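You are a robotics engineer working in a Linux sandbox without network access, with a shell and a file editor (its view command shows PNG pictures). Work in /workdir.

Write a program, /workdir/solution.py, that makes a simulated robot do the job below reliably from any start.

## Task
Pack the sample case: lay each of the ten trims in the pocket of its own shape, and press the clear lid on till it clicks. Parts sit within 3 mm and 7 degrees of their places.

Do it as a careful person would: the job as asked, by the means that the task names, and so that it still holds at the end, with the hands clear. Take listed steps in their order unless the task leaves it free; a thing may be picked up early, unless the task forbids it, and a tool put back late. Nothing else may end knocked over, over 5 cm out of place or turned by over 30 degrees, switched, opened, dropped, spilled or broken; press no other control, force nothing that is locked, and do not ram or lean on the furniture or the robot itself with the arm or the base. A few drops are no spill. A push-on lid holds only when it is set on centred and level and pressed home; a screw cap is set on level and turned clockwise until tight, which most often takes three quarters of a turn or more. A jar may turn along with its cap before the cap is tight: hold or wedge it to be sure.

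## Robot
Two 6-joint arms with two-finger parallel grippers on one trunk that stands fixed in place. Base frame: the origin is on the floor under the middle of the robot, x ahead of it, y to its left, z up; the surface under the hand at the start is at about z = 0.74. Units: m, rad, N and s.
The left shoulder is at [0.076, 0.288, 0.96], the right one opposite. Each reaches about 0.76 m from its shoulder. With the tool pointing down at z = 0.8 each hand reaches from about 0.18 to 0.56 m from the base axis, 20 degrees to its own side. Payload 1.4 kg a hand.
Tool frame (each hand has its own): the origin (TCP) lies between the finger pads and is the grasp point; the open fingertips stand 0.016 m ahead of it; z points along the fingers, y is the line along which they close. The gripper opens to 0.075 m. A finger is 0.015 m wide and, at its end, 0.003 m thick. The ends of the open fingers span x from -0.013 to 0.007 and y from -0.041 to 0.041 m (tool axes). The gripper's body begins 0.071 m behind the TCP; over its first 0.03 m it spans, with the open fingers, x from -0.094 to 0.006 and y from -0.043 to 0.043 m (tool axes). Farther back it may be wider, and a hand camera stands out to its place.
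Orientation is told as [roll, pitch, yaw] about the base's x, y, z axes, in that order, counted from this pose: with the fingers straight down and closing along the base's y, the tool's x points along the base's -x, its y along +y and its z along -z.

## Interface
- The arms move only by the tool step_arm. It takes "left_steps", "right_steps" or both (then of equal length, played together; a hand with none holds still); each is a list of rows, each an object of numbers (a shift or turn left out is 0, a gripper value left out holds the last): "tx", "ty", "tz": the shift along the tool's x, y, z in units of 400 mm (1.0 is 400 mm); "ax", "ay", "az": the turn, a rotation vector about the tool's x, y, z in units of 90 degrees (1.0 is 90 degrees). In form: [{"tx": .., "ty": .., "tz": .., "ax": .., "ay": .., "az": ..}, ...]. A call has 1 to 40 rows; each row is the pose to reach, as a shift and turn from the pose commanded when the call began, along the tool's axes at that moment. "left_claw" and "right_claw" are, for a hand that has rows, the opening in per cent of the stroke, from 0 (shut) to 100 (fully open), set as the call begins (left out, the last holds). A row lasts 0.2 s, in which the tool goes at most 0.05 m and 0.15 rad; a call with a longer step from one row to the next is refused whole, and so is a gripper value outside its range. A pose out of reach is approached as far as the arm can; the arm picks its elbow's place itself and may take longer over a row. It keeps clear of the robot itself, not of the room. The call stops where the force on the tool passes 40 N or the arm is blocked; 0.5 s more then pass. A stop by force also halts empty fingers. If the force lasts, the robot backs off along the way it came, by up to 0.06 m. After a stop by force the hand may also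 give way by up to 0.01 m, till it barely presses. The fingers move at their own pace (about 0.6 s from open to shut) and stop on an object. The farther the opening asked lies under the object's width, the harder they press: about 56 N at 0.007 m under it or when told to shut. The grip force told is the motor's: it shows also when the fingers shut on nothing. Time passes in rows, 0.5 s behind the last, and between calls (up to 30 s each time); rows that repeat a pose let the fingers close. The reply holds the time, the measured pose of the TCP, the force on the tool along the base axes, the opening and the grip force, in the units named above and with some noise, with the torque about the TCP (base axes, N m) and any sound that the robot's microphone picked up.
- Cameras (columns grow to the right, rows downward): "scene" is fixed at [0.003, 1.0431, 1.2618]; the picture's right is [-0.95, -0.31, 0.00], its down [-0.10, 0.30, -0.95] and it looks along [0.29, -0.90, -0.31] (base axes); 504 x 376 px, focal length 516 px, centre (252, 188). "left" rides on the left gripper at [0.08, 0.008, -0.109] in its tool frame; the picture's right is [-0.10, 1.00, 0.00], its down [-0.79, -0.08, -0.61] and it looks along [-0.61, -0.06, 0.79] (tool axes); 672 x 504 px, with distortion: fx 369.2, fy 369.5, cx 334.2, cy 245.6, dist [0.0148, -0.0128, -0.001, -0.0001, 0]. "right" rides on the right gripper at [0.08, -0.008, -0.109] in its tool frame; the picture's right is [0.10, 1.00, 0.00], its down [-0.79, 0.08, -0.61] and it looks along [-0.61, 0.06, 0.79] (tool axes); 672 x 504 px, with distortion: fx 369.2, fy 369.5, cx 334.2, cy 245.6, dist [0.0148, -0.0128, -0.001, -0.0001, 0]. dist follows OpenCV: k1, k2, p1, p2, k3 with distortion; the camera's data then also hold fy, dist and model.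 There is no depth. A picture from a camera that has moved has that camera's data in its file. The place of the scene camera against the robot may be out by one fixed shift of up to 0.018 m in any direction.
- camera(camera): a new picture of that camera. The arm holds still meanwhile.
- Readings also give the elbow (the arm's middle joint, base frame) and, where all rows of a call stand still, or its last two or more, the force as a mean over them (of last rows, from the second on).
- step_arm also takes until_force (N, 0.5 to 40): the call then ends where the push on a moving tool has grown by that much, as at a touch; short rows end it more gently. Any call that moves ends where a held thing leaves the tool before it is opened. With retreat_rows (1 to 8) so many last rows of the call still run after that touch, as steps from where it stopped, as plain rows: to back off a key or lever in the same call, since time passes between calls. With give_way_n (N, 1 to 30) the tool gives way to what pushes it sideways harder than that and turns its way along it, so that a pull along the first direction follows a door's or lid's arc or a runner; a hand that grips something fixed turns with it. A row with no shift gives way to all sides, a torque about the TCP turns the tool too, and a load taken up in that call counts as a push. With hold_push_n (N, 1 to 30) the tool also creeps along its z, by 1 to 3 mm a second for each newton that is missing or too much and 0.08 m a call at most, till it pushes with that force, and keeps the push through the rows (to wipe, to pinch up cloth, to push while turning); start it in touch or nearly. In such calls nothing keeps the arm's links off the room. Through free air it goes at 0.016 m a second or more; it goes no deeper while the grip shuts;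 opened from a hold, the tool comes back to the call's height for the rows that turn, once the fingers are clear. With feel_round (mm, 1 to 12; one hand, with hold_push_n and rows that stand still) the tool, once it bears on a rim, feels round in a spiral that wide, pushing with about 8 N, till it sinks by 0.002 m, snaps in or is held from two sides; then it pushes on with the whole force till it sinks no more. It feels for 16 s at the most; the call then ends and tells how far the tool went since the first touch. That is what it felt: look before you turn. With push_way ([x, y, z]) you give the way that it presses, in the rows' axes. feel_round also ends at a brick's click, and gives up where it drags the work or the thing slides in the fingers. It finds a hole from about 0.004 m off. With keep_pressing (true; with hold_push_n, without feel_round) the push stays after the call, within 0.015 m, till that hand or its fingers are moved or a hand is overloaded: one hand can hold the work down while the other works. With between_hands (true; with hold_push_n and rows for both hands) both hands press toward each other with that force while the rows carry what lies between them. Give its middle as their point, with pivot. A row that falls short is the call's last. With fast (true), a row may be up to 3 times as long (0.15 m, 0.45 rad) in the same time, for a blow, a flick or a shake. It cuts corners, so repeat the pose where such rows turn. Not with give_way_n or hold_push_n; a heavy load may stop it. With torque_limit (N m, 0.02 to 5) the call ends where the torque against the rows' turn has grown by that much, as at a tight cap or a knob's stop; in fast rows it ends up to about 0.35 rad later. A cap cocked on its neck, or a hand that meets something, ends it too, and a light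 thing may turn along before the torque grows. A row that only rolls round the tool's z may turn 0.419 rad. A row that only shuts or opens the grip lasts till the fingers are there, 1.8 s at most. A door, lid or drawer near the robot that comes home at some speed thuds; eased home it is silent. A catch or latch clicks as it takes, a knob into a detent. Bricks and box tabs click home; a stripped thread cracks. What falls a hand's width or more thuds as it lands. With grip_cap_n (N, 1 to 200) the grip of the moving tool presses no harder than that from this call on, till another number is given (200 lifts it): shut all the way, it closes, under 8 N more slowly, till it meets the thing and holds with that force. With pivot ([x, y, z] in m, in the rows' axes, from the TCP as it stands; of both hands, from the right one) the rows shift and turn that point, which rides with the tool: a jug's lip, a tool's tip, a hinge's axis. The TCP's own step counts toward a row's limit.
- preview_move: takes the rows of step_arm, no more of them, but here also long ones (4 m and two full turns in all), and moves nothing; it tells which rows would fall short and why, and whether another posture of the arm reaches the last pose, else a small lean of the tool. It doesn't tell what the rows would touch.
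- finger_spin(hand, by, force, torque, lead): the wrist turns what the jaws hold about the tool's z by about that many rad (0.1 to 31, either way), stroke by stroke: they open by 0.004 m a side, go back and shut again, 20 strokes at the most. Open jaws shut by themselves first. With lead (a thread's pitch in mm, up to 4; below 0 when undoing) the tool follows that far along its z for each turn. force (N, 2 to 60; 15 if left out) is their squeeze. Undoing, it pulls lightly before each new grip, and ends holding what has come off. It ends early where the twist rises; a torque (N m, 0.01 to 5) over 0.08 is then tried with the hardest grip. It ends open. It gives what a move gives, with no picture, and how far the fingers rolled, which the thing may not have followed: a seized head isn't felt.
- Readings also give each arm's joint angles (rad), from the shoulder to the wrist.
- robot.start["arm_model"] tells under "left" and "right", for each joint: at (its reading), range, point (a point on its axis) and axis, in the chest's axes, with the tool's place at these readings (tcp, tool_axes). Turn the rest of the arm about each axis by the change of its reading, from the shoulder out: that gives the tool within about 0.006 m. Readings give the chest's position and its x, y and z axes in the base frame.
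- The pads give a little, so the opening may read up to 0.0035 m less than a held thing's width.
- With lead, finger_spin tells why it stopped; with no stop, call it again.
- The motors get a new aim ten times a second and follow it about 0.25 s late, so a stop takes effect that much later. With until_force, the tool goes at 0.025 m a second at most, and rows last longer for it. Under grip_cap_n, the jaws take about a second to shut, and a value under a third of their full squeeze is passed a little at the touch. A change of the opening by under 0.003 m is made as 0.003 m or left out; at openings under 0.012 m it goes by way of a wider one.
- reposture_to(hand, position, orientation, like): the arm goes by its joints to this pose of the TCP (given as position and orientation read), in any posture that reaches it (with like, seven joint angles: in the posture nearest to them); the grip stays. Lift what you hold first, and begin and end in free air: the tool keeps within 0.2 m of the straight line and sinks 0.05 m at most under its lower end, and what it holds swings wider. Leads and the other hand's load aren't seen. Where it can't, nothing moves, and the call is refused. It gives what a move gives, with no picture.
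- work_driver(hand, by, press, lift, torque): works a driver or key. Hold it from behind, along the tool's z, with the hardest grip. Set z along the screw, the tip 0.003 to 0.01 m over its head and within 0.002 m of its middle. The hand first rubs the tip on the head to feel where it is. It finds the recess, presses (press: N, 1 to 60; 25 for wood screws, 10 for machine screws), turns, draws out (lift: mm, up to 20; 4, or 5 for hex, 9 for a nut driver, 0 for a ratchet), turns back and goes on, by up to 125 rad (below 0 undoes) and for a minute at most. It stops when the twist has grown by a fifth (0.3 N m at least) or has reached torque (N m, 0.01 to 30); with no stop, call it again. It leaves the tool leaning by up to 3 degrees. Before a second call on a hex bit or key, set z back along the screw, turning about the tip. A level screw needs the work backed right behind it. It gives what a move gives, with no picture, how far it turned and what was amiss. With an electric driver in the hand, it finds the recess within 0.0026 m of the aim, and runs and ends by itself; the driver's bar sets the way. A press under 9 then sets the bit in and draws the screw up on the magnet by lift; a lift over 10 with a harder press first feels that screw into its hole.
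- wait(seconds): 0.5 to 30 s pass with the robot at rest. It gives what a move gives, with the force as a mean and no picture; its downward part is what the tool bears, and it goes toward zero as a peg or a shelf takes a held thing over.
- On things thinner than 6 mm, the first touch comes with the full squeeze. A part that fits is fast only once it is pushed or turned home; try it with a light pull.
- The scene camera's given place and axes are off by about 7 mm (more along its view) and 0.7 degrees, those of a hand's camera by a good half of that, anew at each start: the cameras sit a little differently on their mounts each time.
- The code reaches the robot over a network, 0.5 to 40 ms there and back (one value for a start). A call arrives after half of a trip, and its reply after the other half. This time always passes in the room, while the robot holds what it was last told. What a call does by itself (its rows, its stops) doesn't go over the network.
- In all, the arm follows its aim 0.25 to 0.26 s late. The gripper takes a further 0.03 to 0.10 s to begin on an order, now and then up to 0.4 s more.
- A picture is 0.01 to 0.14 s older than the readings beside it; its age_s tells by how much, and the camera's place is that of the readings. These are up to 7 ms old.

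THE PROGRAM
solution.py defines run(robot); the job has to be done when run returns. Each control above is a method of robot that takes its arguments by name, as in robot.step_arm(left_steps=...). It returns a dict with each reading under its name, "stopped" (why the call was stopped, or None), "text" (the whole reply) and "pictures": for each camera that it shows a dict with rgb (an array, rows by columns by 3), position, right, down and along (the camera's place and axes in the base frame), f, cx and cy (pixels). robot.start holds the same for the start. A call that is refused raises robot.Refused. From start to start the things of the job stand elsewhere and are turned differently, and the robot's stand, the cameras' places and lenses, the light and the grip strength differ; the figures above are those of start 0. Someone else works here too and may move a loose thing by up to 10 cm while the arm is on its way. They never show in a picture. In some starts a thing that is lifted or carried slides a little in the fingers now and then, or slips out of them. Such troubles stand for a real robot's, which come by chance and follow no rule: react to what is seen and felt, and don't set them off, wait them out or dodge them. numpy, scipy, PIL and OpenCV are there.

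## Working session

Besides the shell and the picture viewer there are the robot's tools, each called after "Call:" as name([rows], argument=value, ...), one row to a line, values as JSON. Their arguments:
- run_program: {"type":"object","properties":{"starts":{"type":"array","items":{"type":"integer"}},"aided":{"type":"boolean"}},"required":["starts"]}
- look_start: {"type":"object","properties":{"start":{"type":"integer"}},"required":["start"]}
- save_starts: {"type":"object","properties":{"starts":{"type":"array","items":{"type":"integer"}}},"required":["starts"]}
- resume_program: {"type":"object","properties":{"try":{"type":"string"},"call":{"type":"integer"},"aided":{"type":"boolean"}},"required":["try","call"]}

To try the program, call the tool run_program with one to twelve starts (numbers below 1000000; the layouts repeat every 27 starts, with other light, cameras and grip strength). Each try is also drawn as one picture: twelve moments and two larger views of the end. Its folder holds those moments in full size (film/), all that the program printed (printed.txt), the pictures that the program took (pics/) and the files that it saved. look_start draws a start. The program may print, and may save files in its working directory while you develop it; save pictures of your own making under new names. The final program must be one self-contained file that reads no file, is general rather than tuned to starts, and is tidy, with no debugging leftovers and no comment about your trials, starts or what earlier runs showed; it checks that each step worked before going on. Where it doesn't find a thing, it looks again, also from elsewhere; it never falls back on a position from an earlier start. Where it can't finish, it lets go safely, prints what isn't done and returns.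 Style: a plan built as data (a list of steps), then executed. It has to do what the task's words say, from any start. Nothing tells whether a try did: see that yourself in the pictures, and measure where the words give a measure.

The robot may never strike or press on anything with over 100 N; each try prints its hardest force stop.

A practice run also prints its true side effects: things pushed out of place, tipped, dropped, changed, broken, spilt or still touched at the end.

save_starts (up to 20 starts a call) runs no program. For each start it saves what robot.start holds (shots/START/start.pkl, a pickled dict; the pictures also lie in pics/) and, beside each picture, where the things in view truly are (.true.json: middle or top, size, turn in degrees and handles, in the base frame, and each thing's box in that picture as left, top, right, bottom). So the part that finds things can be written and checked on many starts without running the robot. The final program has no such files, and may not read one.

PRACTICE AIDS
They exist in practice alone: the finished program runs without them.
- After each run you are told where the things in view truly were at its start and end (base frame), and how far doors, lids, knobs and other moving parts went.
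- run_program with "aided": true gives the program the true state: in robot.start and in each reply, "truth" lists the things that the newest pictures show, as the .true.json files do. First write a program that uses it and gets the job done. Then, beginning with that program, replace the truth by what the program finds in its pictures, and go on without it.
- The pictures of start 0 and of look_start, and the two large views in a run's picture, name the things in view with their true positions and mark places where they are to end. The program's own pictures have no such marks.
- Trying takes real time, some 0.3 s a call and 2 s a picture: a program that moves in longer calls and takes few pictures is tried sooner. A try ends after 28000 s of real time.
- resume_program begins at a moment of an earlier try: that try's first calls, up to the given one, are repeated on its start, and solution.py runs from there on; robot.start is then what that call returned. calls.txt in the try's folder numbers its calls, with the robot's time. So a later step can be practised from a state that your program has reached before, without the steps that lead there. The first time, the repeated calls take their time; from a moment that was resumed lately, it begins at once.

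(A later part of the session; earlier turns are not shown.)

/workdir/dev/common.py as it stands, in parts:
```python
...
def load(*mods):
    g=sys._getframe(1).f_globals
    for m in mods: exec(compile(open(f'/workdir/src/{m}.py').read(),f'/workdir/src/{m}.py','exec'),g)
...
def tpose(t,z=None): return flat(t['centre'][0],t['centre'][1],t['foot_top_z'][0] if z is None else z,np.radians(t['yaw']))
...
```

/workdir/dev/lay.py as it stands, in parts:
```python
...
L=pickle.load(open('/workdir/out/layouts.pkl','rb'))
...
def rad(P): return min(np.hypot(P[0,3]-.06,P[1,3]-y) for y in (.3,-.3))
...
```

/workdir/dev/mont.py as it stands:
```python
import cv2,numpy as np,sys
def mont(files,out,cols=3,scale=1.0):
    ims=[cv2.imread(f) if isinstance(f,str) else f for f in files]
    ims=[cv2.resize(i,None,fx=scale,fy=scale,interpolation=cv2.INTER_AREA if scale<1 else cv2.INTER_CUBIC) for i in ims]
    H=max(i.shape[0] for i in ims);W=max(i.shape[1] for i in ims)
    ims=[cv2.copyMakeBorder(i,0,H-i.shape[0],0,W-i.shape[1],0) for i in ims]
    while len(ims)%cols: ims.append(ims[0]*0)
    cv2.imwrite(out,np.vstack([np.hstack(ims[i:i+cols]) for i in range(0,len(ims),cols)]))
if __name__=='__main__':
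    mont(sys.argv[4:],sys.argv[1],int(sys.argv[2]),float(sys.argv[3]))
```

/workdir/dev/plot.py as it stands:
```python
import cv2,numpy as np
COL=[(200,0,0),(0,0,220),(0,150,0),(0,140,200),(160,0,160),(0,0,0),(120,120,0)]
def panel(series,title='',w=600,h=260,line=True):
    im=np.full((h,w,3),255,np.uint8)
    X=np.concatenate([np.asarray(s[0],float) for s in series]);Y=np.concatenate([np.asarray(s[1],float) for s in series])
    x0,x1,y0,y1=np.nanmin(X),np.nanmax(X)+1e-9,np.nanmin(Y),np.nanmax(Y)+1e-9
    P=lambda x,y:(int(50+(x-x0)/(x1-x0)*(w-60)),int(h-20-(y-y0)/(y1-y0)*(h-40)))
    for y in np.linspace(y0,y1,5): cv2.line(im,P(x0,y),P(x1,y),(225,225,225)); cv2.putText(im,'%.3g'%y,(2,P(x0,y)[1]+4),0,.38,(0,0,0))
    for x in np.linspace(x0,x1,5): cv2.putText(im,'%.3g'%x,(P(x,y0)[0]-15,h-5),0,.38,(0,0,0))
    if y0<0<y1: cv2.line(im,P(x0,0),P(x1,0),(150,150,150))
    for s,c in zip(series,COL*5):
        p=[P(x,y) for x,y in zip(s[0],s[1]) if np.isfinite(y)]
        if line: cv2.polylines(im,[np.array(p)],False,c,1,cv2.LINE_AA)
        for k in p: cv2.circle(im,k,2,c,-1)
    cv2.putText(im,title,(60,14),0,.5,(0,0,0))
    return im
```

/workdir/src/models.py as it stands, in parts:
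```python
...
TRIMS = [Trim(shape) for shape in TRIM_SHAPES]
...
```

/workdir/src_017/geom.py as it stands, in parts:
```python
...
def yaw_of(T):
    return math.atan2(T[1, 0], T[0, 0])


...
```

```bash
cd /workdir && cat src/geom.py && sed -n 1,225p src/models.py
```

```text
import contextlib
import copy
import functools
import itertools
import math
import time
from dataclasses import dataclass

import cv2
import numpy as np
from scipy.spatial.transform import Rotation

# ---------------------------------------------------------------- geometry

DOWN = np.diag([-1.0, 1.0, -1.0])
UP = np.array([0.0, 0.0, 1.0])


def rot(v):
    return cv2.Rodrigues(np.asarray(v, float).reshape(3, 1))[0]


def rotvec(R):
    return Rotation.from_matrix(R).as_rotvec()


def rx(a):
    c, s = math.cos(a), math.sin(a)
    return np.array([[1, 0, 0], [0, c, -s], [0, s, c]])


def ry(a):
    c, s = math.cos(a), math.sin(a)
    return np.array([[c, 0, s], [0, 1, 0], [-s, 0, c]])


def rz(a):
    c, s = math.cos(a), math.sin(a)
    return np.array([[c, -s, 0], [s, c, 0], [0, 0, 1]])


def pose(R=None, p=(0, 0, 0)):
    T = np.eye(4)
    if R is not None:
        T[:3, :3] = R
    T[:3, 3] = p
    return T


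def shift(x=0.0, y=0.0, z=0.0):
    return pose(None, (x, y, z))


def inv(T):
    return pose(T[:3, :3].T, -T[:3, :3].T @ T[:3, 3])


def apply(T, P):
    return np.asarray(P) @ T[:3, :3].T + T[:3, 3]


def twist(v):
    """Pose from a shift and a rotation vector."""
    return pose(rot(v[3:6]), v[:3])


def untwist(T):
    return np.r_[T[:3, 3], rotvec(T[:3, :3])]


def wrap(a):
    return (a + math.pi) % (2 * math.pi) - math.pi


def yaw_of(T):
    return math.atan2(T[1, 0], T[0, 0])


def tilt_of(T):
    return math.acos(min(1.0, abs(T[2, 2])))


def flat(x, y, z, yaw):
    return pose(rz(yaw), (x, y, z))


def levelled(T, z):
    return flat(T[0, 3], T[1, 3], z, yaw_of(T))


def apart(A, B, radius):
    """The most by which points within a radius differ between two poses."""
    step = untwist(inv(A) @ B)
    return np.linalg.norm(step[:3]) + radius * np.linalg.norm(step[3:])


# -------------------------------------------------------------- kinematics
# Joint vector: base turn, shoulder, elbow, wrist pitch, wrist swing, roll;
# all zero with the upper arm upright, the forearm level and the tool down.

SIDE = {"left": 1.0, "right": -1.0}
BASE_X, BASE_Y, SHOULDER_R, SHOULDER_Z = 0.06, 0.3, 0.02, 0.96
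UPPER, FORE_X, FORE_Z, WRIST, HAND_X, HAND_Z = 0.264, 0.245, 0.06, 0.074, 0.044, 0.1663
FORE, FORE_ANGLE = math.hypot(FORE_X, FORE_Z), math.atan2(FORE_X, FORE_Z)
LEAST_BEND = 0.22
PLINTH = np.array([0.16, 0.86])     # how far ahead and how high the robot's stand reaches
JOINT_LOW = np.array([-2.5, -1.536, -1.536, -3.107, -1.536, -2.059])
JOINT_HIGH = np.array([2.5, 2.059, 0.8, -0.035, 1.536, 2.059])


def joints_from_reading(side, angles):
    q, s, h = angles, SIDE[side], math.pi / 2
    return np.array([-s * q[0], q[1], q[3] - h, q[4] - h, s * (q[5] - h), s * q[6]])


def chain(side, q):
    """Tool pose, and a point on each joint's axis with that axis."""
    R1 = rz(q[0])
    p1 = np.array([BASE_X, BASE_Y * SIDE[side], SHOULDER_Z])
    p2 = p1 + R1[:, 0] * SHOULDER_R
    p3 = p2 + (R1 @ ry(q[1]))[:, 2] * UPPER
    p4 = p3 + R1 @ ry(q[1] + q[2]) @ (FORE_X, 0, FORE_Z)
    R4 = R1 @ ry(q[1] + q[2] + q[3])
    p5 = p4 - R4[:, 2] * WRIST
    R5 = R4 @ rx(q[4])
    R = R5 @ rz(q[5]) @ DOWN
    axes = np.array([R1[:, 2], R1[:, 1], R1[:, 1], R1[:, 1], R4[:, 0], R5[:, 2]])
    return pose(R, p5 + R @ (HAND_X, 0, HAND_Z)), np.array([p1, p2, p3, p4, p5, p5]), axes


def forward(side, q):
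    return chain(side, q)[0]


def inverse(side, T, margin=0.0):
    """Joints for a tool pose, or None where it is out of reach."""
    w = T[:3, 3] - T[:3, :3] @ (HAND_X, 0, HAND_Z) - (BASE_X, BASE_Y * SIDE[side], SHOULDER_Z)
    turn = math.atan2(w[1], w[0])
    M = rz(-turn) @ T[:3, :3] @ DOWN
    pitch = math.atan2(M[0, 2], M[2, 2])
    swing = -math.asin(max(-1.0, min(1.0, M[1, 2])))
    roll = math.atan2(M[1, 0], M[1, 1])
    r = math.hypot(w[0], w[1]) - SHOULDER_R + WRIST * math.sin(pitch)
    z = w[2] + WRIST * math.cos(pitch)
    c = (r * r + z * z - UPPER ** 2 - FORE ** 2) / (2 * UPPER * FORE)
    if abs(c) > 1:
        return None
    bend = math.acos(c)
    shoulder = math.atan2(r, z) - math.atan2(FORE * math.sin(bend), UPPER + FORE * math.cos(bend))
    elbow = bend - FORE_ANGLE
    q = np.array([turn, shoulder, elbow, pitch - shoulder - elbow, swing, roll])
    if np.any(q < JOINT_LOW + margin) or np.any(q > JOINT_HIGH - margin):
        return None
    return q


def tool_pose(x, y, z, yaw=0.0, lean=0.0):
    """Fingers down, turned by yaw, and leaning forward about their closing line."""
    return pose(rz(yaw) @ ry(-lean) @ DOWN, (x, y, z))


def read_pose(reply, side):
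    R = Rotation.from_euler("xyz", reply[side + "_orientation"]).as_matrix() @ DOWN
    return pose(R, reply[side + "_position"])


def camera_pose(picture):
    R = np.array([picture["right"], picture["down"], picture["along"]], float).T
    u, _, vt = np.linalg.svd(R)
    return pose(u @ vt, picture["position"])

# -------------------------------------------------------------------- models

TABLE = 0.74
INSERT_TOP, POCKET_DEPTH, PRINT_DEPTH, POCKET_GAP = 0.021, 0.005, 0.0045, 1.7
INSERT, CASE_BASE = slot(0, 0, 249.7, 123.7, 0.5), slot(0, 0, 270, 144, 2)
FULL_OPEN, TIP_AHEAD = 0.075, 0.0155

# Cross-sections of a finger in mm: z, least x, greatest x, thickness.
FINGER = np.array([(15.5, -5, 6, 2.6), (1.4, -17.3, 6.1, 5.2), (-13, -31, 6.3, 7.9), (-62, -75, 6.5, 28.3)])
# The line that bounds a finger as its camera sees it: x, thickness, z.
FINGER_LINE = np.array([(6.44, 27.61, -60.43), (6.26, 7.89, -13.02), (6.01, 2.59, 15.84), (5.31, 0, 15.33),
                        (-5.09, 0, 15.23), (-17.3, 0, 1.44), (-31.06, 0.94, -13.51), (-55.7, 2.58, -41.33)])


def grid(centre, half, cell):
    """Points of a level grid round a centre, indexed [row, column] = [y, x]."""
    xs, ys = (np.arange(-round(h / cell), round(h / cell) + 1) * cell for h in np.broadcast_to(half, 2))
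    return np.stack(np.broadcast_arrays(xs, ys[:, None], 0.0), -1) + centre


def box(low, high):
    return np.array(list(itertools.product(*zip(low, high)))) / 1000


def finger_section(row, width, sign):
    z, x0, x1, thick = row
    return box((x0, 0, z), (x1, thick, z))[::2] * (1, sign, 1) + (0, sign * width / 2, 0)


def finger_edges(width):
    points, way = spaced(FINGER_LINE, 1.0, closed=False)
    edges = np.c_[points / 1000 + (0, width / 2, 0), way]
    return np.r_[edges, edges * (1, -1, 1, -1, 1, -1)]


def hide_hand(view, eye, width):
    """Marks the pixels that the hand covers; `eye` is the camera in the tool's frame."""
    for sign in (-1, 1):
        for a, b in zip(FINGER, FINGER[1:]):
            corners = np.r_[finger_section(a, width, sign), finger_section(b, width, sign)]
            view.fill_hull(view.clear, apply(inv(eye), corners), 0, 2)
    view.fill_hull(view.clear, apply(inv(eye), box((-94, -95, -100), (8, 95, -61))), 0, 2)


class Stencil:
    """A flat shape as a raster, for asking which points lie in it."""
    PER_MM = 5

    def __init__(self, outlines, holes=()):
        self.half = np.abs(np.vstack(outlines)).max(0) + 10
        self.image = np.zeros(np.ceil(2 * self.half[::-1] * self.PER_MM).astype(int), np.uint8)
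        for polygons, value in ((outlines, 1), (holes, 0)):
            for polygon in polygons:
                cv2.fillPoly(self.image, [np.round((polygon + self.half) * self.PER_MM * 16).astype(np.int32)],
                             value, shift=4)
        self.inward = (cv2.distanceTransform(self.image, cv2.DIST_L2, 5)
                       - cv2.distanceTransform(1 - self.image, cv2.DIST_L2, 5)) / self.PER_MM

    def depth(self, P):
        """How far, in mm, points given in m lie inside the shape."""
        uv = np.clip((P[..., :2] * 1000 + self.half) * self.PER_MM, 0, np.array(self.image.shape[::-1]) - 1)
        return sample(self.inward, uv, cv2.INTER_NEAREST)


def grown(outline, gap):
    points = (outline[:, None] + arc(0, 0, gap, 0, 345, 24)).reshape(-1, 2)
    return cv2.convexHull(points.astype(np.float32))[:, 0].astype(float)


def toward(eye, P, z):
    """Where the lines from the points to the eye cross the height z."""
    return P + (eye - P) * ((z - P[:, 2]) / (eye[2] - P[:, 2]))[:, None]


class CaseModel:
    """The case, with its origin in the middle of the insert's top."""

    def __init__(self):
        rims = [grown(shape.outline, POCKET_GAP) + shape.pocket for shape in TRIM_SHAPES]
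        holes = [hole + shape.pocket for shape in TRIM_SHAPES for hole in shape.holes]
        self.blocks = [(CASE_BASE, -INSERT_TOP, -0.010), (INSERT, -0.010, 0.0)]
        self.pockets = Stencil(rims)
        self.bright = Stencil([INSERT], rims)
        self.spots = Stencil(holes)
        self.top = np.vstack([level_edges(INSERT, 0, 2.0, flip=True)] + [level_edges(rim, 0, 1.5) for rim in rims])
        self.prints = np.vstack([level_edges(hole, -PRINT_DEPTH, 1.5, flip=True) for hole in holes])

    def edges(self, seen):
        open_to_view = self.pockets.depth(toward(inv(seen)[:3, 3], self.prints[:, :3], 0)) > 1.2
        return np.r_[self.top, self.prints[open_to_view]]

    def brightness(self, P):
        return (self.bright.depth(P) > 0) | (self.spots.depth(P) > 0)


CASE = CaseModel()


def box_surface(low, high, step):
    axes = [np.linspace(a, b, 2 + int((b - a) / step)) for a, b in zip(low, high)]
    points = np.array(list(itertools.product(*axes)))
    return points[np.any((points == low) | (points == high), 1)] / 1000


def finger_surface():
    levels = (15.5, 12, 8, 4, 0, -5, -11, -18, -26, -36, -48, -62)
    sections = [[np.interp(-z, -FINGER[:, 0], column) for column in FINGER.T] for z in levels]
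    return np.array([(x, y, z) for z, x0, x1, thick in sections for y in (0, thick)
                     for x in np.linspace(x0, x1, 2 + int((x1 - x0) / (4 + 0.1 * (16 - z))))]) / 1000


FINGER_SURFACE = finger_surface()
TIPS = box((-5, -2.6, 15.5), (6, 2.6, 15.5))
HAND_SURFACE = np.vstack([box_surface((-94, -52, -100), (7, 52, -71), 18),       # body
                          box_surface((-80, -35, -200), (-8, 35, -100), 30),     # wrist
                          box_surface((0, -20, -130), (72, 20, -108), 20),       # bracket
                          box_surface((77, -20, -130), (99, 20, -108), 12)])     # camera


def hand_surface(width):
    finger = FINGER_SURFACE + (0, width / 2, 0)
    return np.r_[finger, finger * (1, -1, 1), HAND_SURFACE]


@dataclass
class Grip:
    middle: np.ndarray      # of the closing line, level with the fingertips, in the part's frame
    turn: float
    width: float
    cost: float
    firm: bool              # whether it keeps the part square in the fingers

    @property
    def opening(self):
        return min(FULL_OPEN, self.width + (0.016 if self.firm else 0.022))

    @property
    def release(self):
        return min(FULL_OPEN, self.width + 0.007)


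class Part:
    """A trim or the lid, with its origin in its underside. Blocks are (outline, foot, top), the gripped one last."""

    def __init__(self, shape, blocks, depth, tips):
        self.shape, self.name, self.blocks = shape, shape.name, blocks
        self.height = shape.height / 1000
        self.stencil = Stencil([shape.outline], shape.holes)
        points = grid((0, 0, self.height), np.abs(shape.outline).max(0) / 1000, 0.001).reshape(-1, 3)
        self.face = points[self.stencil.depth(points) > 0.9]
        rim = spaced(grown(blocks[0][0], 0.05), 4.0)[0] / 1000
        self.rim = np.c_[rim, np.zeros(len(rim))]
        self.centre = self.rim.mean(0)
        self.body = np.vstack([self.rim * scale for scale in (1, 0.85, 0.7, 0.5, 0.3, 0.1)])
        self.radius = np.linalg.norm(rim, axis=1).max()
        self.seats = [flat(*np.divide(shape.pocket, 1000), -depth, math.radians(turn)) for turn in shape.turns]
        self.grips = [self.grip(turn, point, tips, 0.15 * rank, True) for rank, (turn, point) in enumerate(shape.grips)]

    def grip(self, degrees, point, tips, cost, firm):
        turn = math.radians(degrees)
        line = (spaced(self.shape.outline, 0.5)[0] - point) @ rz(turn)[:2, :2]
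        reach = line[np.abs(line[:, 1]) < 6, 0] / 1000
        middle = np.r_[np.divide(point, 1000), tips] + rz(turn)[:, 0] * (reach.max() + reach.min()) / 2
        return Grip(middle, turn, np.ptp(reach), cost, firm)


def block_corners(block):
    outline, foot, top = block
    return np.vstack([np.c_[outline / 1000, np.full(len(outline), z)] for z in (foot, top)])


class Trim(Part):
    ROUNDING = 0.001

    def __init__(self, shape):
        super().__init__(shape, [(grown(shape.outline, 0.05), 0.0, shape.height / 1000)], POCKET_DEPTH,
                         max(0.0053, shape.height / 1000 - 0.0065))
        self.walls = np.vstack([level_edges(shape.outline, 0, 1.0)]
                               + [level_edges(hole, 0, 1.0, flip=True) for hole in shape.holes])
        self.grips += [self.grip(turn, point, POCKET_DEPTH + 0.002, 1.0, True)
                       for turn, point in shape.grips[::len(shape.grips) // 4 or 1] if shape.height < 13]
        self.grips += [self.grip(turn, 1000 * self.centre[:2], 0.004, 1.0, False) for turn in range(0, 180, 15)
                       if min(abs(turn - firm) for firm, _ in shape.grips) > 7]

    def edges(self, seen, feet=True):
        """The top edges of the walls, and the feet of those that face the camera and are not hidden."""
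        eye, r, foot, way = inv(seen)[:3, 3], self.ROUNDING, self.walls[:, :3], self.walls[:, 3:]
        out = np.cross(way, UP)
        sight = eye - foot - UP * self.height / 2
        angle = np.arctan2((sight * out).sum(1), sight[:, 2])[:, None]
        facing = angle[:, 0] > 0
        rim = foot + out * r * (np.cos(angle) - 1) + UP * (np.where(angle > 0, r, self.height - r) - r * np.sin(angle))
        crest = foot - 0.15 * r * out + UP * (self.height - 0.3 * r)
        hidden = np.max([self.stencil.depth(toward(eye, foot, self.height * part)) + 1.5 * part
                         for part in (0.25, 0.5, 0.75, 1.0)], 0) >= 0
        return np.r_[np.c_[rim, way][~facing | (~hidden & feet)], np.c_[crest, way][angle[:, 0] > 0.2]]


class Lid(Part):
    """The clear lid, known by the outlines of its top plate and of its dark, rounded handle."""
    PLATE, TOP, ROUNDING = slot(0, 0, 258, 132, 0.5), 0.024, 0.003

    def __init__(self, shape):
        super().__init__(shape, [(self.PLATE, 0.0, self.TOP), (shape.outline, self.TOP, shape.height / 1000)],
                         0.009, 0.030)
        self.plate = level_edges(self.PLATE, self.TOP - 0.0005, 3.0)
        self.core = box((-32, -5, 27), (32, 5, 45))
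        self.grips += [self.grip(90 + turn, (x, 0), 0.030, 1.0 + abs(turn) / 15, False)
                       for turn in (0, -12, 12) for x in (-20, 20)]

    def edges(self, seen, feet=True):
        eye = inv(seen)[:3, 3]
        rays = self.core - eye
        order = cv2.convexHull((rays[:, :2] / -rays[:, 2:]).astype(np.float32), returnPoints=False)[:, 0]
        parts = [self.plate]
        for a, b in zip(self.core[order], np.roll(self.core[order], -1, 0)):
            points, along = spaced([a, b], 0.0015, closed=False)
            out = np.cross(a - eye, b - a)
            parts.append(np.c_[points + self.ROUNDING * out / np.linalg.norm(out), along])
        return np.vstack(parts)


TRIMS = [Trim(shape) for shape in TRIM_SHAPES]
LID = Lid(HANDLE_SHAPE)
```

```bash
cd /workdir && cat dev/rec.py dev/common.py dev/end.py dev/moved.py dev/t9.py dev/lay.py dev/x_drag.py; ls runs | tail -30
```

```text
# ---- development only
import pickle, traceback
class Recorder:
    def __init__(s, robot):
        s._r = robot; s.Refused = robot.Refused; s.start = robot.start; s.log = [('start', {}, robot.start)]
    def __getattr__(s, name):
        def call(**kw):
            r = getattr(s._r, name)(**kw)
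            keep = dict(r)
            if name == 'camera':
                keep['pictures'] = {k: {a: b for a, b in p.items() if a != 'rgb'} for k, p in r['pictures'].items()}
            if 'time' in r: NOW[0] = r['time']
            s.log.append((name, kw, keep)); NOW[1] += 1; NOW[2] += name == 'camera'
            return r
        return call
NOW = [0, 0, 0]
NOTES = []
LINES = []
def dbg(*a):
    def f(x):
        if isinstance(x, np.ndarray): return '[' + ' '.join('%g' % v for v in np.round(x, 4).ravel() + 0.0) + ']'
        if isinstance(x, (float, np.floating)): return '%g' % round(float(x), 4)
        if isinstance(x, (list, tuple)): return ' '.join(map(f, x))
        return str(x)
    LINES.append('%.0fs c%d p%d ' % tuple(NOW) + f(a))
def keep(kind, **k): NOTES.append((kind, NOW[1], NOW[2], copy.deepcopy(k)))
_run = run
def run(robot):
    rec = Recorder(robot)
    try: _run(rec)
    except Exception: traceback.print_exc()
    finally:
        if type(robot).__name__ != 'Replay':
            pickle.dump((rec.log, NOTES), open('log.pkl', 'wb')); open('dbg.txt', 'w').write('\n'.join(LINES) + '\n')
import sys,pickle,json,glob,os
sys.path+=['/workdir/dev','/workdir/src']
from geom import *
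from mont import mont
from plot import panel
np.set_printoptions(precision=3,suppress=True,linewidth=200)
def shots(run):
    L=pickle.load(open(f'/workdir/runs/{run}/log.pkl','rb'));out=[]
    for name,kw,r,meta in L:
        if name=='camera' and kw['camera']!='scene':
            h=kw['camera'];out.append((h,r['pictures'][h],r,meta))
    return out
def Kof(p): return np.array([[p['f'],0,p['cx']],[0,p['fy'],p['cy']],[0,0,1]])
def proj(p,Pc):
    x=Pc[...,0]/Pc[...,2];y=Pc[...,1]/Pc[...,2];k1,k2,p1,p2,k3=p['dist'];r=x*x+y*y;g=1+r*(k1+r*(k2+r*k3))
    return np.stack([p['f']*(x*g+2*p1*x*y+p2*(r+2*x*x))+p['cx'],p['fy']*(y*g+p1*(r+2*y*y)+2*p2*x*y)+p['cy']],-1)
def ortho(p,Tco,z,xr,yr,res,img=None):
    X,Y=np.meshgrid(np.arange(xr[0]+res/2,xr[1],res),np.arange(yr[1]-res/2,yr[0],-res))
    Pc=apply(Tco,np.stack([X,Y,X*0+z],-1));ok=(Pc[...,2]>.02)&(np.hypot(Pc[...,0],Pc[...,1])<1.3*Pc[...,2])
    uv=proj(p,Pc).astype(np.float32);uv[~ok]=-99
    return cv2.remap(p['rgb'] if img is None else img,uv[...,0],uv[...,1],cv2.INTER_CUBIC),uv
def load(*mods):
    g=sys._getframe(1).f_globals
    for m in mods: exec(compile(open(f'/workdir/src/{m}.py').read(),f'/workdir/src/{m}.py','exec'),g)
def readlog(run):
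    log,notes=pickle.load(open(f'/workdir/runs/{run}/log.pkl','rb'))
    files=[f for f in sorted(glob.glob(f'/workdir/runs/{run}/pics/*.png'),key=lambda f:int(os.path.basename(f).split('_')[0])) if not os.path.basename(f).startswith('000_')]
    cams=[r for n,kw,r in log if n=='camera']
    for r,f in zip(cams,files[len(files)-len(cams):]):
        for p in r['pictures'].values(): p['rgb']=cv2.imread(f)[...,::-1].copy();p['file']=f
    return log,notes
class Done(BaseException): pass
class Replay:
    replay=True
    class Refused(Exception): pass
    def __init__(s,run,stop=None): s.log,s.notes=readlog(run);s.start=s.log[0][2];s.i=0;s.stop=stop or len(s.log)-1
    def __getattr__(s,name):
        def call(**kw):
            s.i+=1
            if s.i>s.stop: raise Done()
            assert s.log[s.i][0]==name,(s.i,name,s.log[s.i][0])
            return s.log[s.i][2]
        return call
def truth(log,upto=None):
    T={}
    for n,kw,r in log[:upto]:
        for t in r.get('truth',[]):T[t['name']]=t
    return T
def tpose(t,z=None): return flat(t['centre'][0],t['centre'][1],t['foot_top_z'][0] if z is None else z,np.radians(t['yaw']))
def loadsurv(n,g):
    V,T,A,case,arms=pickle.load(open(f'/workdir/out/surv_{n}.pkl','rb'));out=[]
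    for d in V:
        v=g['View'].__new__(g['View']);v.__dict__.update(d);v.rgb=v.rgb.astype(np.float32);v.grey=v.rgb.mean(2);v.posture=g['Posture'](**v.posture);out.append(v)
        v.tint=np.log(cv2.GaussianBlur(v.rgb,(0,0),.7)+4)@g['TINT_AXES']
    P=g['grid']((0,0,0),(.12,.06),.002).reshape(-1,3);P=P[g['CASE'].bright.depth(P)>2]
    for h in SIDE:
        vs=[v for v in out if v.posture.side==h];w=g['median_tint'](vs,apply(case,P))
        for v in vs:v.white=w
    return out,T,A,case,arms
# true end state of aided runs + counts of moves and setbacks
from common import *
import collections,re
load('geom','shapes','view','models')
for run in sys.argv[1:]:
    run=run.replace('runs/','');log,notes=pickle.load(open(f'runs/{run}/log.pkl','rb'));T=truth(log);L=open(f'runs/{run}/dbg.txt').read().split('\n');out=[]
    if T:
        C=tpose(T['sample case'],.761);best=None
        for turn in(0,math.pi):
            res=[]
            for p in TRIMS:
                t=T[p.name];off=min((untwist(inv(C@pose(rz(turn))@s@shift(*(p.shape.outline.max(0)+p.shape.outline.min(0))/2000))@tpose(t)) for s in p.seats),key=lambda o:abs(o[5]))
                res.append((p.name,np.hypot(*off[:2])*1e3,off[2]*1e3,0 if len(p.seats)>2 else math.degrees(off[5]),t['tilt']))
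            if best is None or sum(r[1] for r in res)<sum(r[1] for r in best): best=res
        out=['%s %.1f z%.1f yaw%.0f tilt%d'%r for r in best if r[1]>2.6 or abs(r[2])>1.5 or abs(r[3])>5 or r[4]>4]
    print(run,L[-2].split()[0],'moves',sum('MOVE' in l for l in L),'drags',sum(' drag ' in l for l in L),'seat tries',sum('over seat' in l for l in L),'setbacks',sum('SETBACK' in l for l in L),out)
# things that moved between pictures (truth), but for the ones in the hand
from common import *
for run in sys.argv[1:]:
    log,notes=pickle.load(open(f'runs/{run}/log.pkl','rb'))
    moves=[(int(l.split()[1][1:]),l) for l in open(f'runs/{run}/dbg.txt') if 'MOVE' in l]
    last={};gripped=[int(l.split()[1][1:]) for l in open(f'runs/{run}/dbg.txt') if 'gripped' in l]
    for i,(n,kw,r) in enumerate(log):
        for t in r.get('truth',[]) if n in('camera','start') else []:
            nm=t['name'];c=np.array(t['centre'])
            if nm=='toggle spring':continue
            if nm in last and (np.linalg.norm(c-last[nm][1])>.0025):
                j=last[nm][0];short=nm.replace('sample case lid','lid')
                mine=[m for m in moves if m[0]<=i and ('MOVE '+short+' ') in m[1] and any(k>=j for k in [min([x[0] for x in moves if x[0]>m[0]]+[1e9])]) and ('drag' in m[1] or any(m[0]<g<=i and g<min([x[0] for x in moves if x[0]>m[0]]+[1e9]) for g in gripped))]
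                if not mine: print(run,nm,'calls',j,i,np.round((c-last[nm][1])*1e3),'yaw',t['yaw']-last[nm][2],'tilt',t['tilt'])
            last[nm]=(i,c,t['yaw'])
from lay import *
log,notes=pickle.load(open('runs/018_start7/log.pkl','rb'));k=[n[3] for n in notes if n[0]=='bench'][-1]
b=Bench();b.relief=k['relief'];b.case=k['case'];b.packed={p:p.seats[0] for p in TRIMS};b.loose={LID:k['loose']['lid']};b.corners=b.blocks()
arms=fake_arms(np.random.default_rng(0))
for a in arms:a.errors=k['arms'][a.side][0]
for dx in (0,.012,.03,.05):
    P=shift(dx,0,0)@k['loose']['lid'];b.loose[LID]=P;pl=Planner(b,arms,LID);m=pl.next_move(P)
    print(dx,P[:3,3],m and (m.hold.arm.side,m.hold.lean,m.cost,m.hold.grip is None,m.place[:3,3],m.hold.tool[:3,3]))
    for arm in arms[:1]:
        for turn in np.radians([0,-25,25,50]):
            way = rz(math.atan2(BASE_Y * SIDE[arm.side] - P[1, 3], BASE_X - P[0, 3]) + turn)[:, 0]
            H=list(pl.presses(P,arm,way));t=pl.bare_terrain()
            print('  ',round(turn,2),sum(arm.links(P@h.tool) is not None for h in H),sum(pose_cost(arm,P@h.tool,0,t)<9 for h in H),sum(pose_cost(arm,P@h.tool,0,t)<9 and can_land(arm,P@h.tool,0) for h in H))
from common import *
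load('geom','shapes','view','models','find','arm','calib','bench','plan')
L=pickle.load(open('/workdir/out/layouts.pkl','rb'))
def fake_arms(rng):
    arms=[]
    for s in SIDE:
        a=Arm.__new__(Arm);a.side=s;e=ERROR_MEAN.copy();e[3:6]=rng.normal(0,1,3)*(.04,.02,.04);e[9]=.255*e[3];a.errors=e;arms.append(a)
    return arms
def bench_of(n):
    T=L[n];b=Bench();b.relief[:]=0;b.relief[b.POINTS[...,0]<.15]=.06
    b.case=tpose(T['sample case'],.761)
    for p in TRIMS+[LID]: b.loose[p]=tpose(T['sample case lid' if p is LID else p.name])
    names={p.name for p in TRIMS}|{'sample case','sample case lid'}
    for k,t in T.items():
        if k not in names:
            c=apply(tpose(t),box(np.array(t['size'])*-500,np.array(t['size'])*500))
            cv2.fillConvexPoly(b.relief,cv2.convexHull(np.round(b.cells(c)).astype(np.int32)),t['foot_top_z'][1]-.74+.005)
    b.corners=b.blocks()
    return b
def rad(P): return min(np.hypot(P[0,3]-.06,P[1,3]-y) for y in (.3,-.3))
if __name__=='__main__':
  for n in [int(a) for a in sys.argv[1:]]:
    b=bench_of(n);arms=fake_arms(np.random.default_rng(n));t0=time.time();out=''
    todo=sorted(TRIMS,key=lambda p:rad(b.loose[p]))+[LID];fails=[]
    for p in todo:
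        s=''
        for k in range(3):
            m=Planner(b,arms,p).next_move(b.loose[p])
            if not m: s+='X';b2=copy.copy(b);b2.loose={p:b.loose[p]};fails.append((p.name,float(round(rad(b.loose[p]),3)),bool(Planner(b,arms,p).takes(b.loose[p])),bool(Planner(b2,arms,p).takes(b.loose[p]))));break
            s+='%s%d'%(m.hold.arm.side[0],round(np.degrees(m.hold.lean)))
            if m.seat is not None: del b.loose[p];b.packed[p]=m.seat;break
            b.loose[p]=m.place
        out+=s+' '
    print(n,out,fails,'%.0fs'%(time.time()-t0),flush=True)


def run(robot):
    job = Job(robot); job.survey(); bench = job.bench
    rolls = itertools.cycle([85, 0, -60, 105, 35, -85, 60, -105, -35])
    def true(part):
        for n, kw, r in robot.log[::-1]:
            for t in r.get('truth', []):
                if t['name'] == (part.name if part is not LID else 'sample case lid'): return np.array(t['centre']), t['yaw'], t['tilt']
    far = sorted(TRIMS, key=lambda p: -reach_to(bench.loose[p]))[:7]
    for part in [LID] + far + [LID] + far + far[:4]:
        if part not in bench.loose: continue
        place = bench.loose[part]; pl = job.planner(part); terrain = pl.bare_terrain()
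        arm = job.arms['left' if place[1, 3] > 0 else 'right']; move = None
        for _ in range(9):
            roll = next(rolls)
            for turn in np.radians([0, -25, 25, -50, 50]):
                way = rz(math.atan2(BASE_Y * SIDE[arm.side] - place[1, 3], BASE_X - place[0, 3]) + turn)[:, 0]
                stops = [shift(*way * s) @ place for s in (0.015, 0.03, 0.045)]
                if any(terrain.depths(apply(s, part.body))[2] > 0.002 for s in stops): continue
                for hold in pl.presses(place, arm, way, (46, 51, 40), (roll,)):
                    if all(pose_cost(arm, s @ hold.tool, 0.0, terrain) < 9 and can_land(arm, s @ hold.tool, 0.0) for s in [place] + stops):
                        move = Move(hold, 0, place=stops[-1]); break
                if move: break
            if move: break
        if not move: continue
        a = true(part)
        try: job.carry_out(part, move)
        except Setback as e:
            dbg('RESULT', part.name, roll, e); job.back_off()
        else:
            b = true(part)
            dbg('RESULT', part.name, 'lean', round(math.degrees(move.hold.lean)), 'roll', roll, 'dir', round(math.degrees(yaw_of(inv(place) @ pose(rz(math.atan2(way[1], way[0])))))), 'r', reach_to(place), 'along', round((b[0] - a[0]) @ way * 1e3), 'across', round(np.cross(b[0] - a[0], way)[2] * 1e3), 'yaw', b[1] - a[1], 'tilt', a[2], b[2])
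        if part not in bench.loose:
            with contextlib.suppress(Setback): job.locate(part)
010_start6
010_start7
011_start0
011_start4
012_start0
012_start8
013_start0
013_start7
014_start0
014_start8
015_start0
015_start8
016_start11
016_start16
016_start24
016_start7
017_start0
017_start11
017_start7
017_start8
018_start0
018_start11
018_start7
018_start8
019_start11
019_start16
019_start22
019_start24
019_start3
019_start7
```

```bash
cd /workdir && cat > dev/farlid.py <<'EOF'
from lay import *
for n in range(27):
    T=L[n];P=tpose(T['sample case lid'])
    out=[]
    for y in (.3,-.3):
        r=np.hypot(P[0,3]-.06,P[1,3]-y);rad_=math.atan2(P[1,3]-y,P[0,3]-.06)
        out.append('r %.3f relyaw %4.0f'%(r,(math.degrees(yaw_of(P)-rad_)+90)%180-90))
    far=sorted(((round(float(rad(tpose(T[p.name]))),3),p.name) for p in TRIMS),reverse=True)[:2]
    print(n,np.round(P[:2,3],3),out,far)
EOF
OMP_NUM_THREADS=1 python dev/farlid.py; grep -n "lid" runs/019_start7/dbg.txt | head -20; cd /workdir; python dev/moved.py 019_start11 019_start16 019_start22 019_start24 019_start3 019_start7
```

```text
0 [ 0.484 -0.016] ['r 0.529 relyaw  -53', 'r 0.510 relyaw   56'] [(0.642, 'half-round ring'), (0.561, 'ladder lock')]
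1 [ 0.706 -0.069] ['r 0.744 relyaw  -88', 'r 0.686 relyaw   42'] [(0.624, 'ladder lock'), (0.594, 'half-round ring')]
2 [0.557 0.178] ['r 0.512 relyaw  -70', 'r 0.690 relyaw   52'] [(0.646, 'strap hook'), (0.606, 'ladder lock')]
3 [0.724 0.041] ['r 0.713 relyaw   33', 'r 0.746 relyaw  -15'] [(0.629, 'strap slider'), (0.582, 'strap hook')]
4 [ 0.559 -0.031] ['r 0.599 relyaw  -56', 'r 0.567 relyaw   62'] [(0.674, 'wedge cord lock'), (0.58, 'ladder lock')]
5 [0.595 0.043] ['r 0.594 relyaw   46', 'r 0.636 relyaw  -13'] [(0.581, 'bell cord end'), (0.563, 'strap hook')]
6 [0.494 0.114] ['r 0.472 relyaw  -67', 'r 0.600 relyaw   46'] [(0.631, 'half-round ring'), (0.592, 'ladder lock')]
7 [0.749 0.087] ['r 0.721 relyaw  -79', 'r 0.790 relyaw   55'] [(0.641, 'round ring'), (0.609, 'strap slider')]
8 [0.441 0.079] ['r 0.440 relyaw  -61', 'r 0.537 relyaw   44'] [(0.545, 'bell cord end'), (0.512, 'wedge cord lock')]
9 [0.502 0.09 ] ['r 0.489 relyaw  -65', 'r 0.589 relyaw   49'] [(0.637, 'strap hook'), (0.616, 'strap slider')]
10 [0.624 0.085] ['r 0.604 relyaw   26', 'r 0.683 relyaw  -29'] [(0.629, 'triangle ring'), (0.581, 'ladder lock')]
11 [ 0.588 -0.014] ['r 0.614 relyaw  -56', 'r 0.600 relyaw   65'] [(0.727, 'bell cord end'), (0.69, 'strap slider')]
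12 [0.556 0.132] ['r 0.524 relyaw   14', 'r 0.658 relyaw  -46'] [(0.663, 'ladder lock'), (0.559, 'strap hook')]
13 [ 0.668 -0.004] ['r 0.680 relyaw  -55', 'r 0.676 relyaw   72'] [(0.649, 'strap hook'), (0.556, 'oval cord lock')]
14 [ 0.58  -0.052] ['r 0.628 relyaw  -67', 'r 0.576 relyaw   54'] [(0.601, 'oval cord lock'), (0.566, 'ladder lock')]
15 [0.682 0.13 ] ['r 0.645 relyaw   29', 'r 0.756 relyaw  -21'] [(0.697, 'strap hook'), (0.662, 'bell cord end')]
16 [0.506 0.133] ['r 0.476 relyaw  -69', 'r 0.622 relyaw   46'] [(0.7, 'ladder lock'), (0.632, 'strap slider')]
17 [0.665 0.048] ['r 0.655 relyaw   23', 'r 0.698 relyaw  -30'] [(0.578, 'ladder lock'), (0.575, 'strap slider')]
18 [ 0.607 -0.035] ['r 0.641 relyaw   80', 'r 0.608 relyaw   23'] [(0.482, 'ladder lock'), (0.477, 'strap slider')]
19 [0.522 0.06 ] ['r 0.521 relyaw  -63', 'r 0.586 relyaw   52'] [(0.65, 'strap slider'), (0.547, 'strap hook')]
20 [0.628 0.036] ['r 0.626 relyaw    5', 'r 0.660 relyaw  -51'] [(0.575, 'wedge cord lock'), (0.484, 'oval cord lock')]
21 [ 0.601 -0.015] ['r 0.626 relyaw   62', 'r 0.611 relyaw    4'] [(0.514, 'wedge cord lock'), (0.504, 'strap slider')]
22 [ 0.536 -0.121] ['r 0.635 relyaw  -50', 'r 0.509 relyaw   68'] [(0.688, 'round ring'), (0.676, 'strap slider')]
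23 [0.678 0.096] ['r 0.651 relyaw  -77', 'r 0.734 relyaw   52'] [(0.661, 'strap hook'), (0.567, 'ladder lock')]
24 [0.702 0.167] ['r 0.656 relyaw   25', 'r 0.794 relyaw  -23'] [(0.715, 'strap hook'), (0.639, 'strap slider')]
25 [0.502 0.04 ] ['r 0.513 relyaw  -60', 'r 0.558 relyaw   52'] [(0.664, 'strap hook'), (0.59, 'round ring')]
26 [ 0.539 -0.003] ['r 0.567 relyaw  -58', 'r 0.564 relyaw   58'] [(0.646, 'ladder lock'), (0.619, 'strap slider')]
13:110s c91 p26 found strap slider 0.8232 [0.6584 -0.193 0.7401] 85 0.0023
15:110s c91 p26 found lid 0.7882 [0.7527 0.0865 0.7402] 84 0.0063
16:110s c91 p26 MOVE lid left 46 drag 0
17:149s c96 p27   refit lid 0.89 0.89 0.68 [1.5 6.6 -0.6 0.5 -5.1 -2.9]
19:153s c99 p28   refit lid 0.9 0.9 0.64 [-0.2 -1.4 0.2 -2.5 3.1 -0.5]
22:161s c105 p28 RESULT lid 85 stopped in row 13 (left hand): the force on the tool passed its limit at 40 N (the readings are from after the stop); the commanded pose is now the measured one
24:167s c111 p29 found lid 0.7449 [0.7465 0.0879 0.7412] 84 0.0026
34:216s c129 p32 MOVE strap slider right 46 drag 0
35:223s c132 p33   refit strap slider 0.96 0.96 1 [0.4 0.3 -0.1 -1.3 -1.9 5]
37:227s c135 p34   refit strap slider 0.02 0 1 [-0.5 1 -0.1 0.1 0.1 16.4]
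38:227s c135 p34 SETBACK the strap slider is not where it was
39:227s c135 p34 RESULT strap slider -60 the strap slider is not where it was
40:233s c140 p35 found strap slider 0.8749 [0.716 -0.2633 0.7398] 94 0.0011
61:310s c189 p44 SETBACK the lid is not where it was
62:310s c189 p44 RESULT strap hook -85 the lid is not where it was
89:412s c244 p53 MOVE strap slider right 46 drag 0
90:416s c247 p54   refit strap slider 0.95 0.95 1 [0.9 0 -0.4 -2.8 -0.2 -2.8]
92:421s c250 p55   refit strap slider 0.71 0.1 1 [0.2 0.2 -0.2 -2.6 1 -19]
95:433s c259 p56 RESULT strap slider lean 46 roll 0 dir 89 r 0.657 along 38 across -1 yaw -4 tilt 0 0
96:438s c262 p57 found strap slider 0.8921 [0.6796 -0.2668 0.7399] 90 0.0017
```

```bash
cd /workdir && for s in 11 16 22 24 3 7; do echo == $s; grep -n "not where\|has moved\|does not get\|found .*0\.[78]" runs/019_start$s/dbg.txt | grep -v "^[0-9]*:[0-9]*s c[0-9]* p2[0-9] found" | grep -v RESULT | head -12; done; sed -n 16,24p runs/019_start7/dbg.txt
```

```text
== 11
33:214s c141 p37 found strap slider 0.6843 [0.6763 0.0859 0.7401] 73 0.0007
38:226s c147 p39 found ladder lock 0.8902 [0.7978 -0.1994 0.7394] -20 0.0018
39:226s c147 p39 SETBACK the ladder lock is not where it was
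46:251s c164 p42 found strap hook 0.8587 [0.6076 -0.2108 0.7407] 152 0.0026
66:419s c278 p70 found round ring 0.9004 [0.5094 -0.2444 0.7398] 7 0.0018
76:451s c300 p73 found oval cord lock 0.9303 [0.4843 0.2936 0.7401] 111 0.0033
84:475s c315 p76 found bell cord end 0.9404 [0.7006 0.1338 0.74] 65 0.0008
93:509s c335 p79 found strap hook 0.8645 [0.6073 -0.2098 0.7404] 152 0.0035
101:541s c350 p82 found round ring 0.93 [0.4741 -0.2207 0.7401] 0 0.0018
110:574s c370 p85 found bell cord end 0.9387 [0.671 0.1464 0.74] 56 0.0015
119:607s c390 p88 found strap hook 0.9024 [0.6062 -0.2118 0.7406] 153 0.0029
== 16
20:150s c97 p28 SETBACK the oval cord lock is not where it was
29:188s c121 p31 found ladder lock 0.8304 [0.6612 -0.0008 0.7402] -106 0.0015
34:197s c126 p32 SETBACK the strap slider is not where it was
36:206s c132 p34 found strap slider 0.868 [0.6641 -0.1246 0.7401] 166 0.0006
45:239s c153 p38 found strap buckle 0.6678 [0.5325 0.3541 0.7393] 33 0.0023
51:259s c168 p41 found lid 0.8497 [0.4849 0.1219 0.7402] 90 0.0017
60:289s c182 p42 SETBACK the hand does not get over the ladder lock
67:314s c201 p45 found ladder lock 0.9411 [0.6234 -0.0119 0.7398] -107 0.0022
== 22
31:206s c126 p32 found round ring 0.8465 [0.6788 -0.1102 0.7394] 8 0.0013
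43:252s c151 p36 found strap slider 0.7612 [0.6665 0.0963 0.74] 74 0.0022
50:283s c169 p39 found wedge cord lock 0.7739 [0.6856 -0.206 0.739] -113 0.0021
60:311s c187 p43 found ladder lock 0.7888 [0.619 -0.3237 0.7394] 84 0.0037
69:347s c210 p47 found half-round ring 0.908 [0.4959 0.1462 0.7396] -23 0.0008
75:368s c225 p50 found oval cord lock 0.9402 [0.4749 0.2826 0.7402] 172 0.0017
84:413s c245 p53 found round ring 0.9031 [0.6415 -0.1226 0.7396] 7 0.0017
95:458s c276 p59 found strap slider 0.7655 [0.6317 0.1116 0.74] 74 0.003
102:489s c294 p62 found wedge cord lock 0.8098 [0.6496 -0.2176 0.7395] -110 0.0012
110:523s c309 p65 found round ring 0.8916 [0.6254 -0.1567 0.7392] 8 0.0016
121:563s c335 p70 found strap slider 0.7766 [0.593 0.1244 0.74] 70 0.0038
128:593s c353 p73 found wedge cord lock 0.8805 [0.6298 -0.2534 0.7396] -109 0.0015
== 24
32:196s c122 p30 found strap hook 0.8425 [0.6692 -0.0202 0.74] -1 0.0048
43:235s c145 p34 found strap slider 0.9064 [0.6564 0.3012 0.7395] 127 0.0021
50:265s c163 p37 found ladder lock 0.9262 [0.5345 -0.1295 0.74] 60 0.0015
58:284s c178 p40 found wedge cord lock 0.898 [0.4585 -0.0796 0.7397] 109 0.0046
67:311s c196 p43 found half-round ring 0.8971 [0.4858 0.4024 0.7401] 19 0.0021
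75:336s c213 p46 found lid 0.8576 [0.6948 0.171 0.741] 13 0.0036
84:368s c233 p49 found strap hook 0.8288 [0.6684 -0.0232 0.7395] 0 0.0015
95:410s c257 p54 found strap slider 0.889 [0.6167 0.2934 0.7398] 116 0.0014
103:443s c279 p57 found ladder lock 0.8685 [0.4922 -0.1245 0.7401] 63 0.0025
111:462s c294 p60 found wedge cord lock 0.9342 [0.4232 -0.0673 0.74] 107 0.0022
120:490s c312 p63 found half-round ring 0.9272 [0.4446 0.4195 0.74] 11 0.0026
130:526s c334 p66 found strap hook 0.8395 [0.6244 -0.0444 0.7403] 12 0.0056
== 3
29:189s c121 p32 found strap slider 0.8578 [0.6671 0.1958 0.7405] 176 0.0026
38:221s c139 p35 found strap hook 0.8395 [0.6027 -0.1861 0.7411] -132 0.0034
46:240s c148 p37 SETBACK the lid is not where it was
55:267s c168 p41 found half-round ring 0.5463 [0.4852 -0.3201 0.7396] -4 0.0047
62:297s c186 p44 found ladder lock 0.9296 [0.4834 -0.18 0.7408] -71 0.002
71:326s c204 p47 found bell cord end 0.8906 [0.4999 0.2937 0.7401] -166 0.0022
81:357s c225 p52 found strap slider 0.8354 [0.6379 0.196 0.74] 166 0.0017
88:387s c243 p55 found strap hook 0.8347 [0.5714 -0.1793 0.7407] -141 0.0031
97:417s c261 p58 found strap buckle 0.9261 [0.5738 0.254 0.7399] -147 0.0013
105:440s c276 p61 found strap slider 0.8372 [0.6342 0.1935 0.7407] 160 0.0041
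114:470s c294 p64 found strap hook 0.882 [0.5381 -0.1474 0.7406] -147 0.0022
123:503s c314 p67 found strap buckle 0.8709 [0.5348 0.2413 0.7405] -150 0.0013
== 7
31:216s c129 p32 found round ring 0.8381 [0.6552 -0.2655 0.7399] 8 0.0038
38:227s c135 p34 SETBACK the strap slider is not where it was
40:233s c140 p35 found strap slider 0.8749 [0.716 -0.2633 0.7398] 94 0.0011
49:276s c166 p40 found half-round ring 0.8949 [0.5257 0.0627 0.7399] 1 0.0016
55:296s c181 p43 found oval cord lock 0.926 [0.5556 0.2851 0.74] 93 0.0021
61:310s c189 p44 SETBACK the lid is not where it was
69:340s c209 p47 found strap buckle 0.877 [0.5551 0.1887 0.7397] 78 0.0038
78:372s c229 p50 found wedge cord lock 0.9284 [0.5112 -0.2215 0.7402] 65 0.001
86:412s c244 p53 found round ring 0.8707 [0.6162 -0.2535 0.7399] 8 0.003
96:438s c262 p57 found strap slider 0.8921 [0.6796 -0.2668 0.7399] 90 0.0017
103:468s c280 p60 found half-round ring 0.9206 [0.4968 0.0908 0.7403] -11 0.0042
111:491s c297 p63 found oval cord lock 0.9324 [0.5163 0.2711 0.7399] 85 0.0005
110s c91 p26 MOVE lid left 46 drag 0
149s c96 p27   refit lid 0.89 0.89 0.68 [1.5 6.6 -0.6 0.5 -5.1 -2.9]
153s c98 p27   landed [0.4 -1.6 1.5] dq [-1 1 -9 7 -4 3] lag [-8 23 -11 -26 18 13]
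153s c99 p28   refit lid 0.9 0.9 0.64 [-0.2 -1.4 0.2 -2.5 3.1 -0.5]
158s c103 p28   landed [2.3 -0.9 6.3] dq [-1 -6 -5 -2 4 4] lag [-7 30 -8 -23 13 10]
161s c105 p28 SETBACK stopped in row 13 (left hand): the force on the tool passed its limit at 40 N (the readings are from after the stop); the commanded pose is now the measured one
161s c105 p28 RESULT lid 85 stopped in row 13 (left hand): the force on the tool passed its limit at 40 N (the readings are from after the stop); the commanded pose is now the measured one
167s c110 p28   sync True [2 0 -2 1 -2 2]
167s c111 p29 found lid 0.7449 [0.7465 0.0879 0.7412] 84 0.0026
```

```bash
cd /workdir && cat > dev/track.py <<'EOF'
# truth track of one thing: RUN name
from common import *
log,notes=pickle.load(open(f'runs/{sys.argv[1]}/log.pkl','rb'));last=None
for i,(n,kw,r) in enumerate(log):
    for t in r.get('truth',[]) if n in('camera','start') else []:
        if sys.argv[2] in t['name']:
            c=np.r_[t['centre'],t['yaw']/1000,t['tilt']/1000]
            if last is None or np.abs(c-last).max()>.002: print(i,t['name'],t['centre'],t['yaw'],t['tilt'])
            last=c
EOF
python dev/track.py 019_start11 ladder; python dev/track.py 019_start7 "case lid"; grep -n "ladder" runs/019_start11/dbg.txt | head -20
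```

```text
0 ladder lock [0.732, -0.222, 0.745] -24.0 0
147 ladder lock [0.801, -0.197, 0.745] -20.0 0
0 sample case lid [0.749, 0.087, 0.764] -96.0 0
14:112s c91 p26 found ladder lock 0.8502 [0.7308 -0.2219 0.7401] -23 0.0014
34:214s c141 p37 MOVE ladder lock right 46 drag 0
35:222s c144 p38   refit ladder lock 0.96 0.96 1 [-0.5 -2.6 -0.4 0.4 0.2 -0.9]
37:226s c147 p39   refit ladder lock 0 0 0.77 [2.2 -0.1 0.1 0.2 0.2 -14.9]
38:226s c147 p39 found ladder lock 0.8902 [0.7978 -0.1994 0.7394] -20 0.0018
39:226s c147 p39 SETBACK the ladder lock is not where it was
40:226s c147 p39 RESULT ladder lock 105 the ladder lock is not where it was
```

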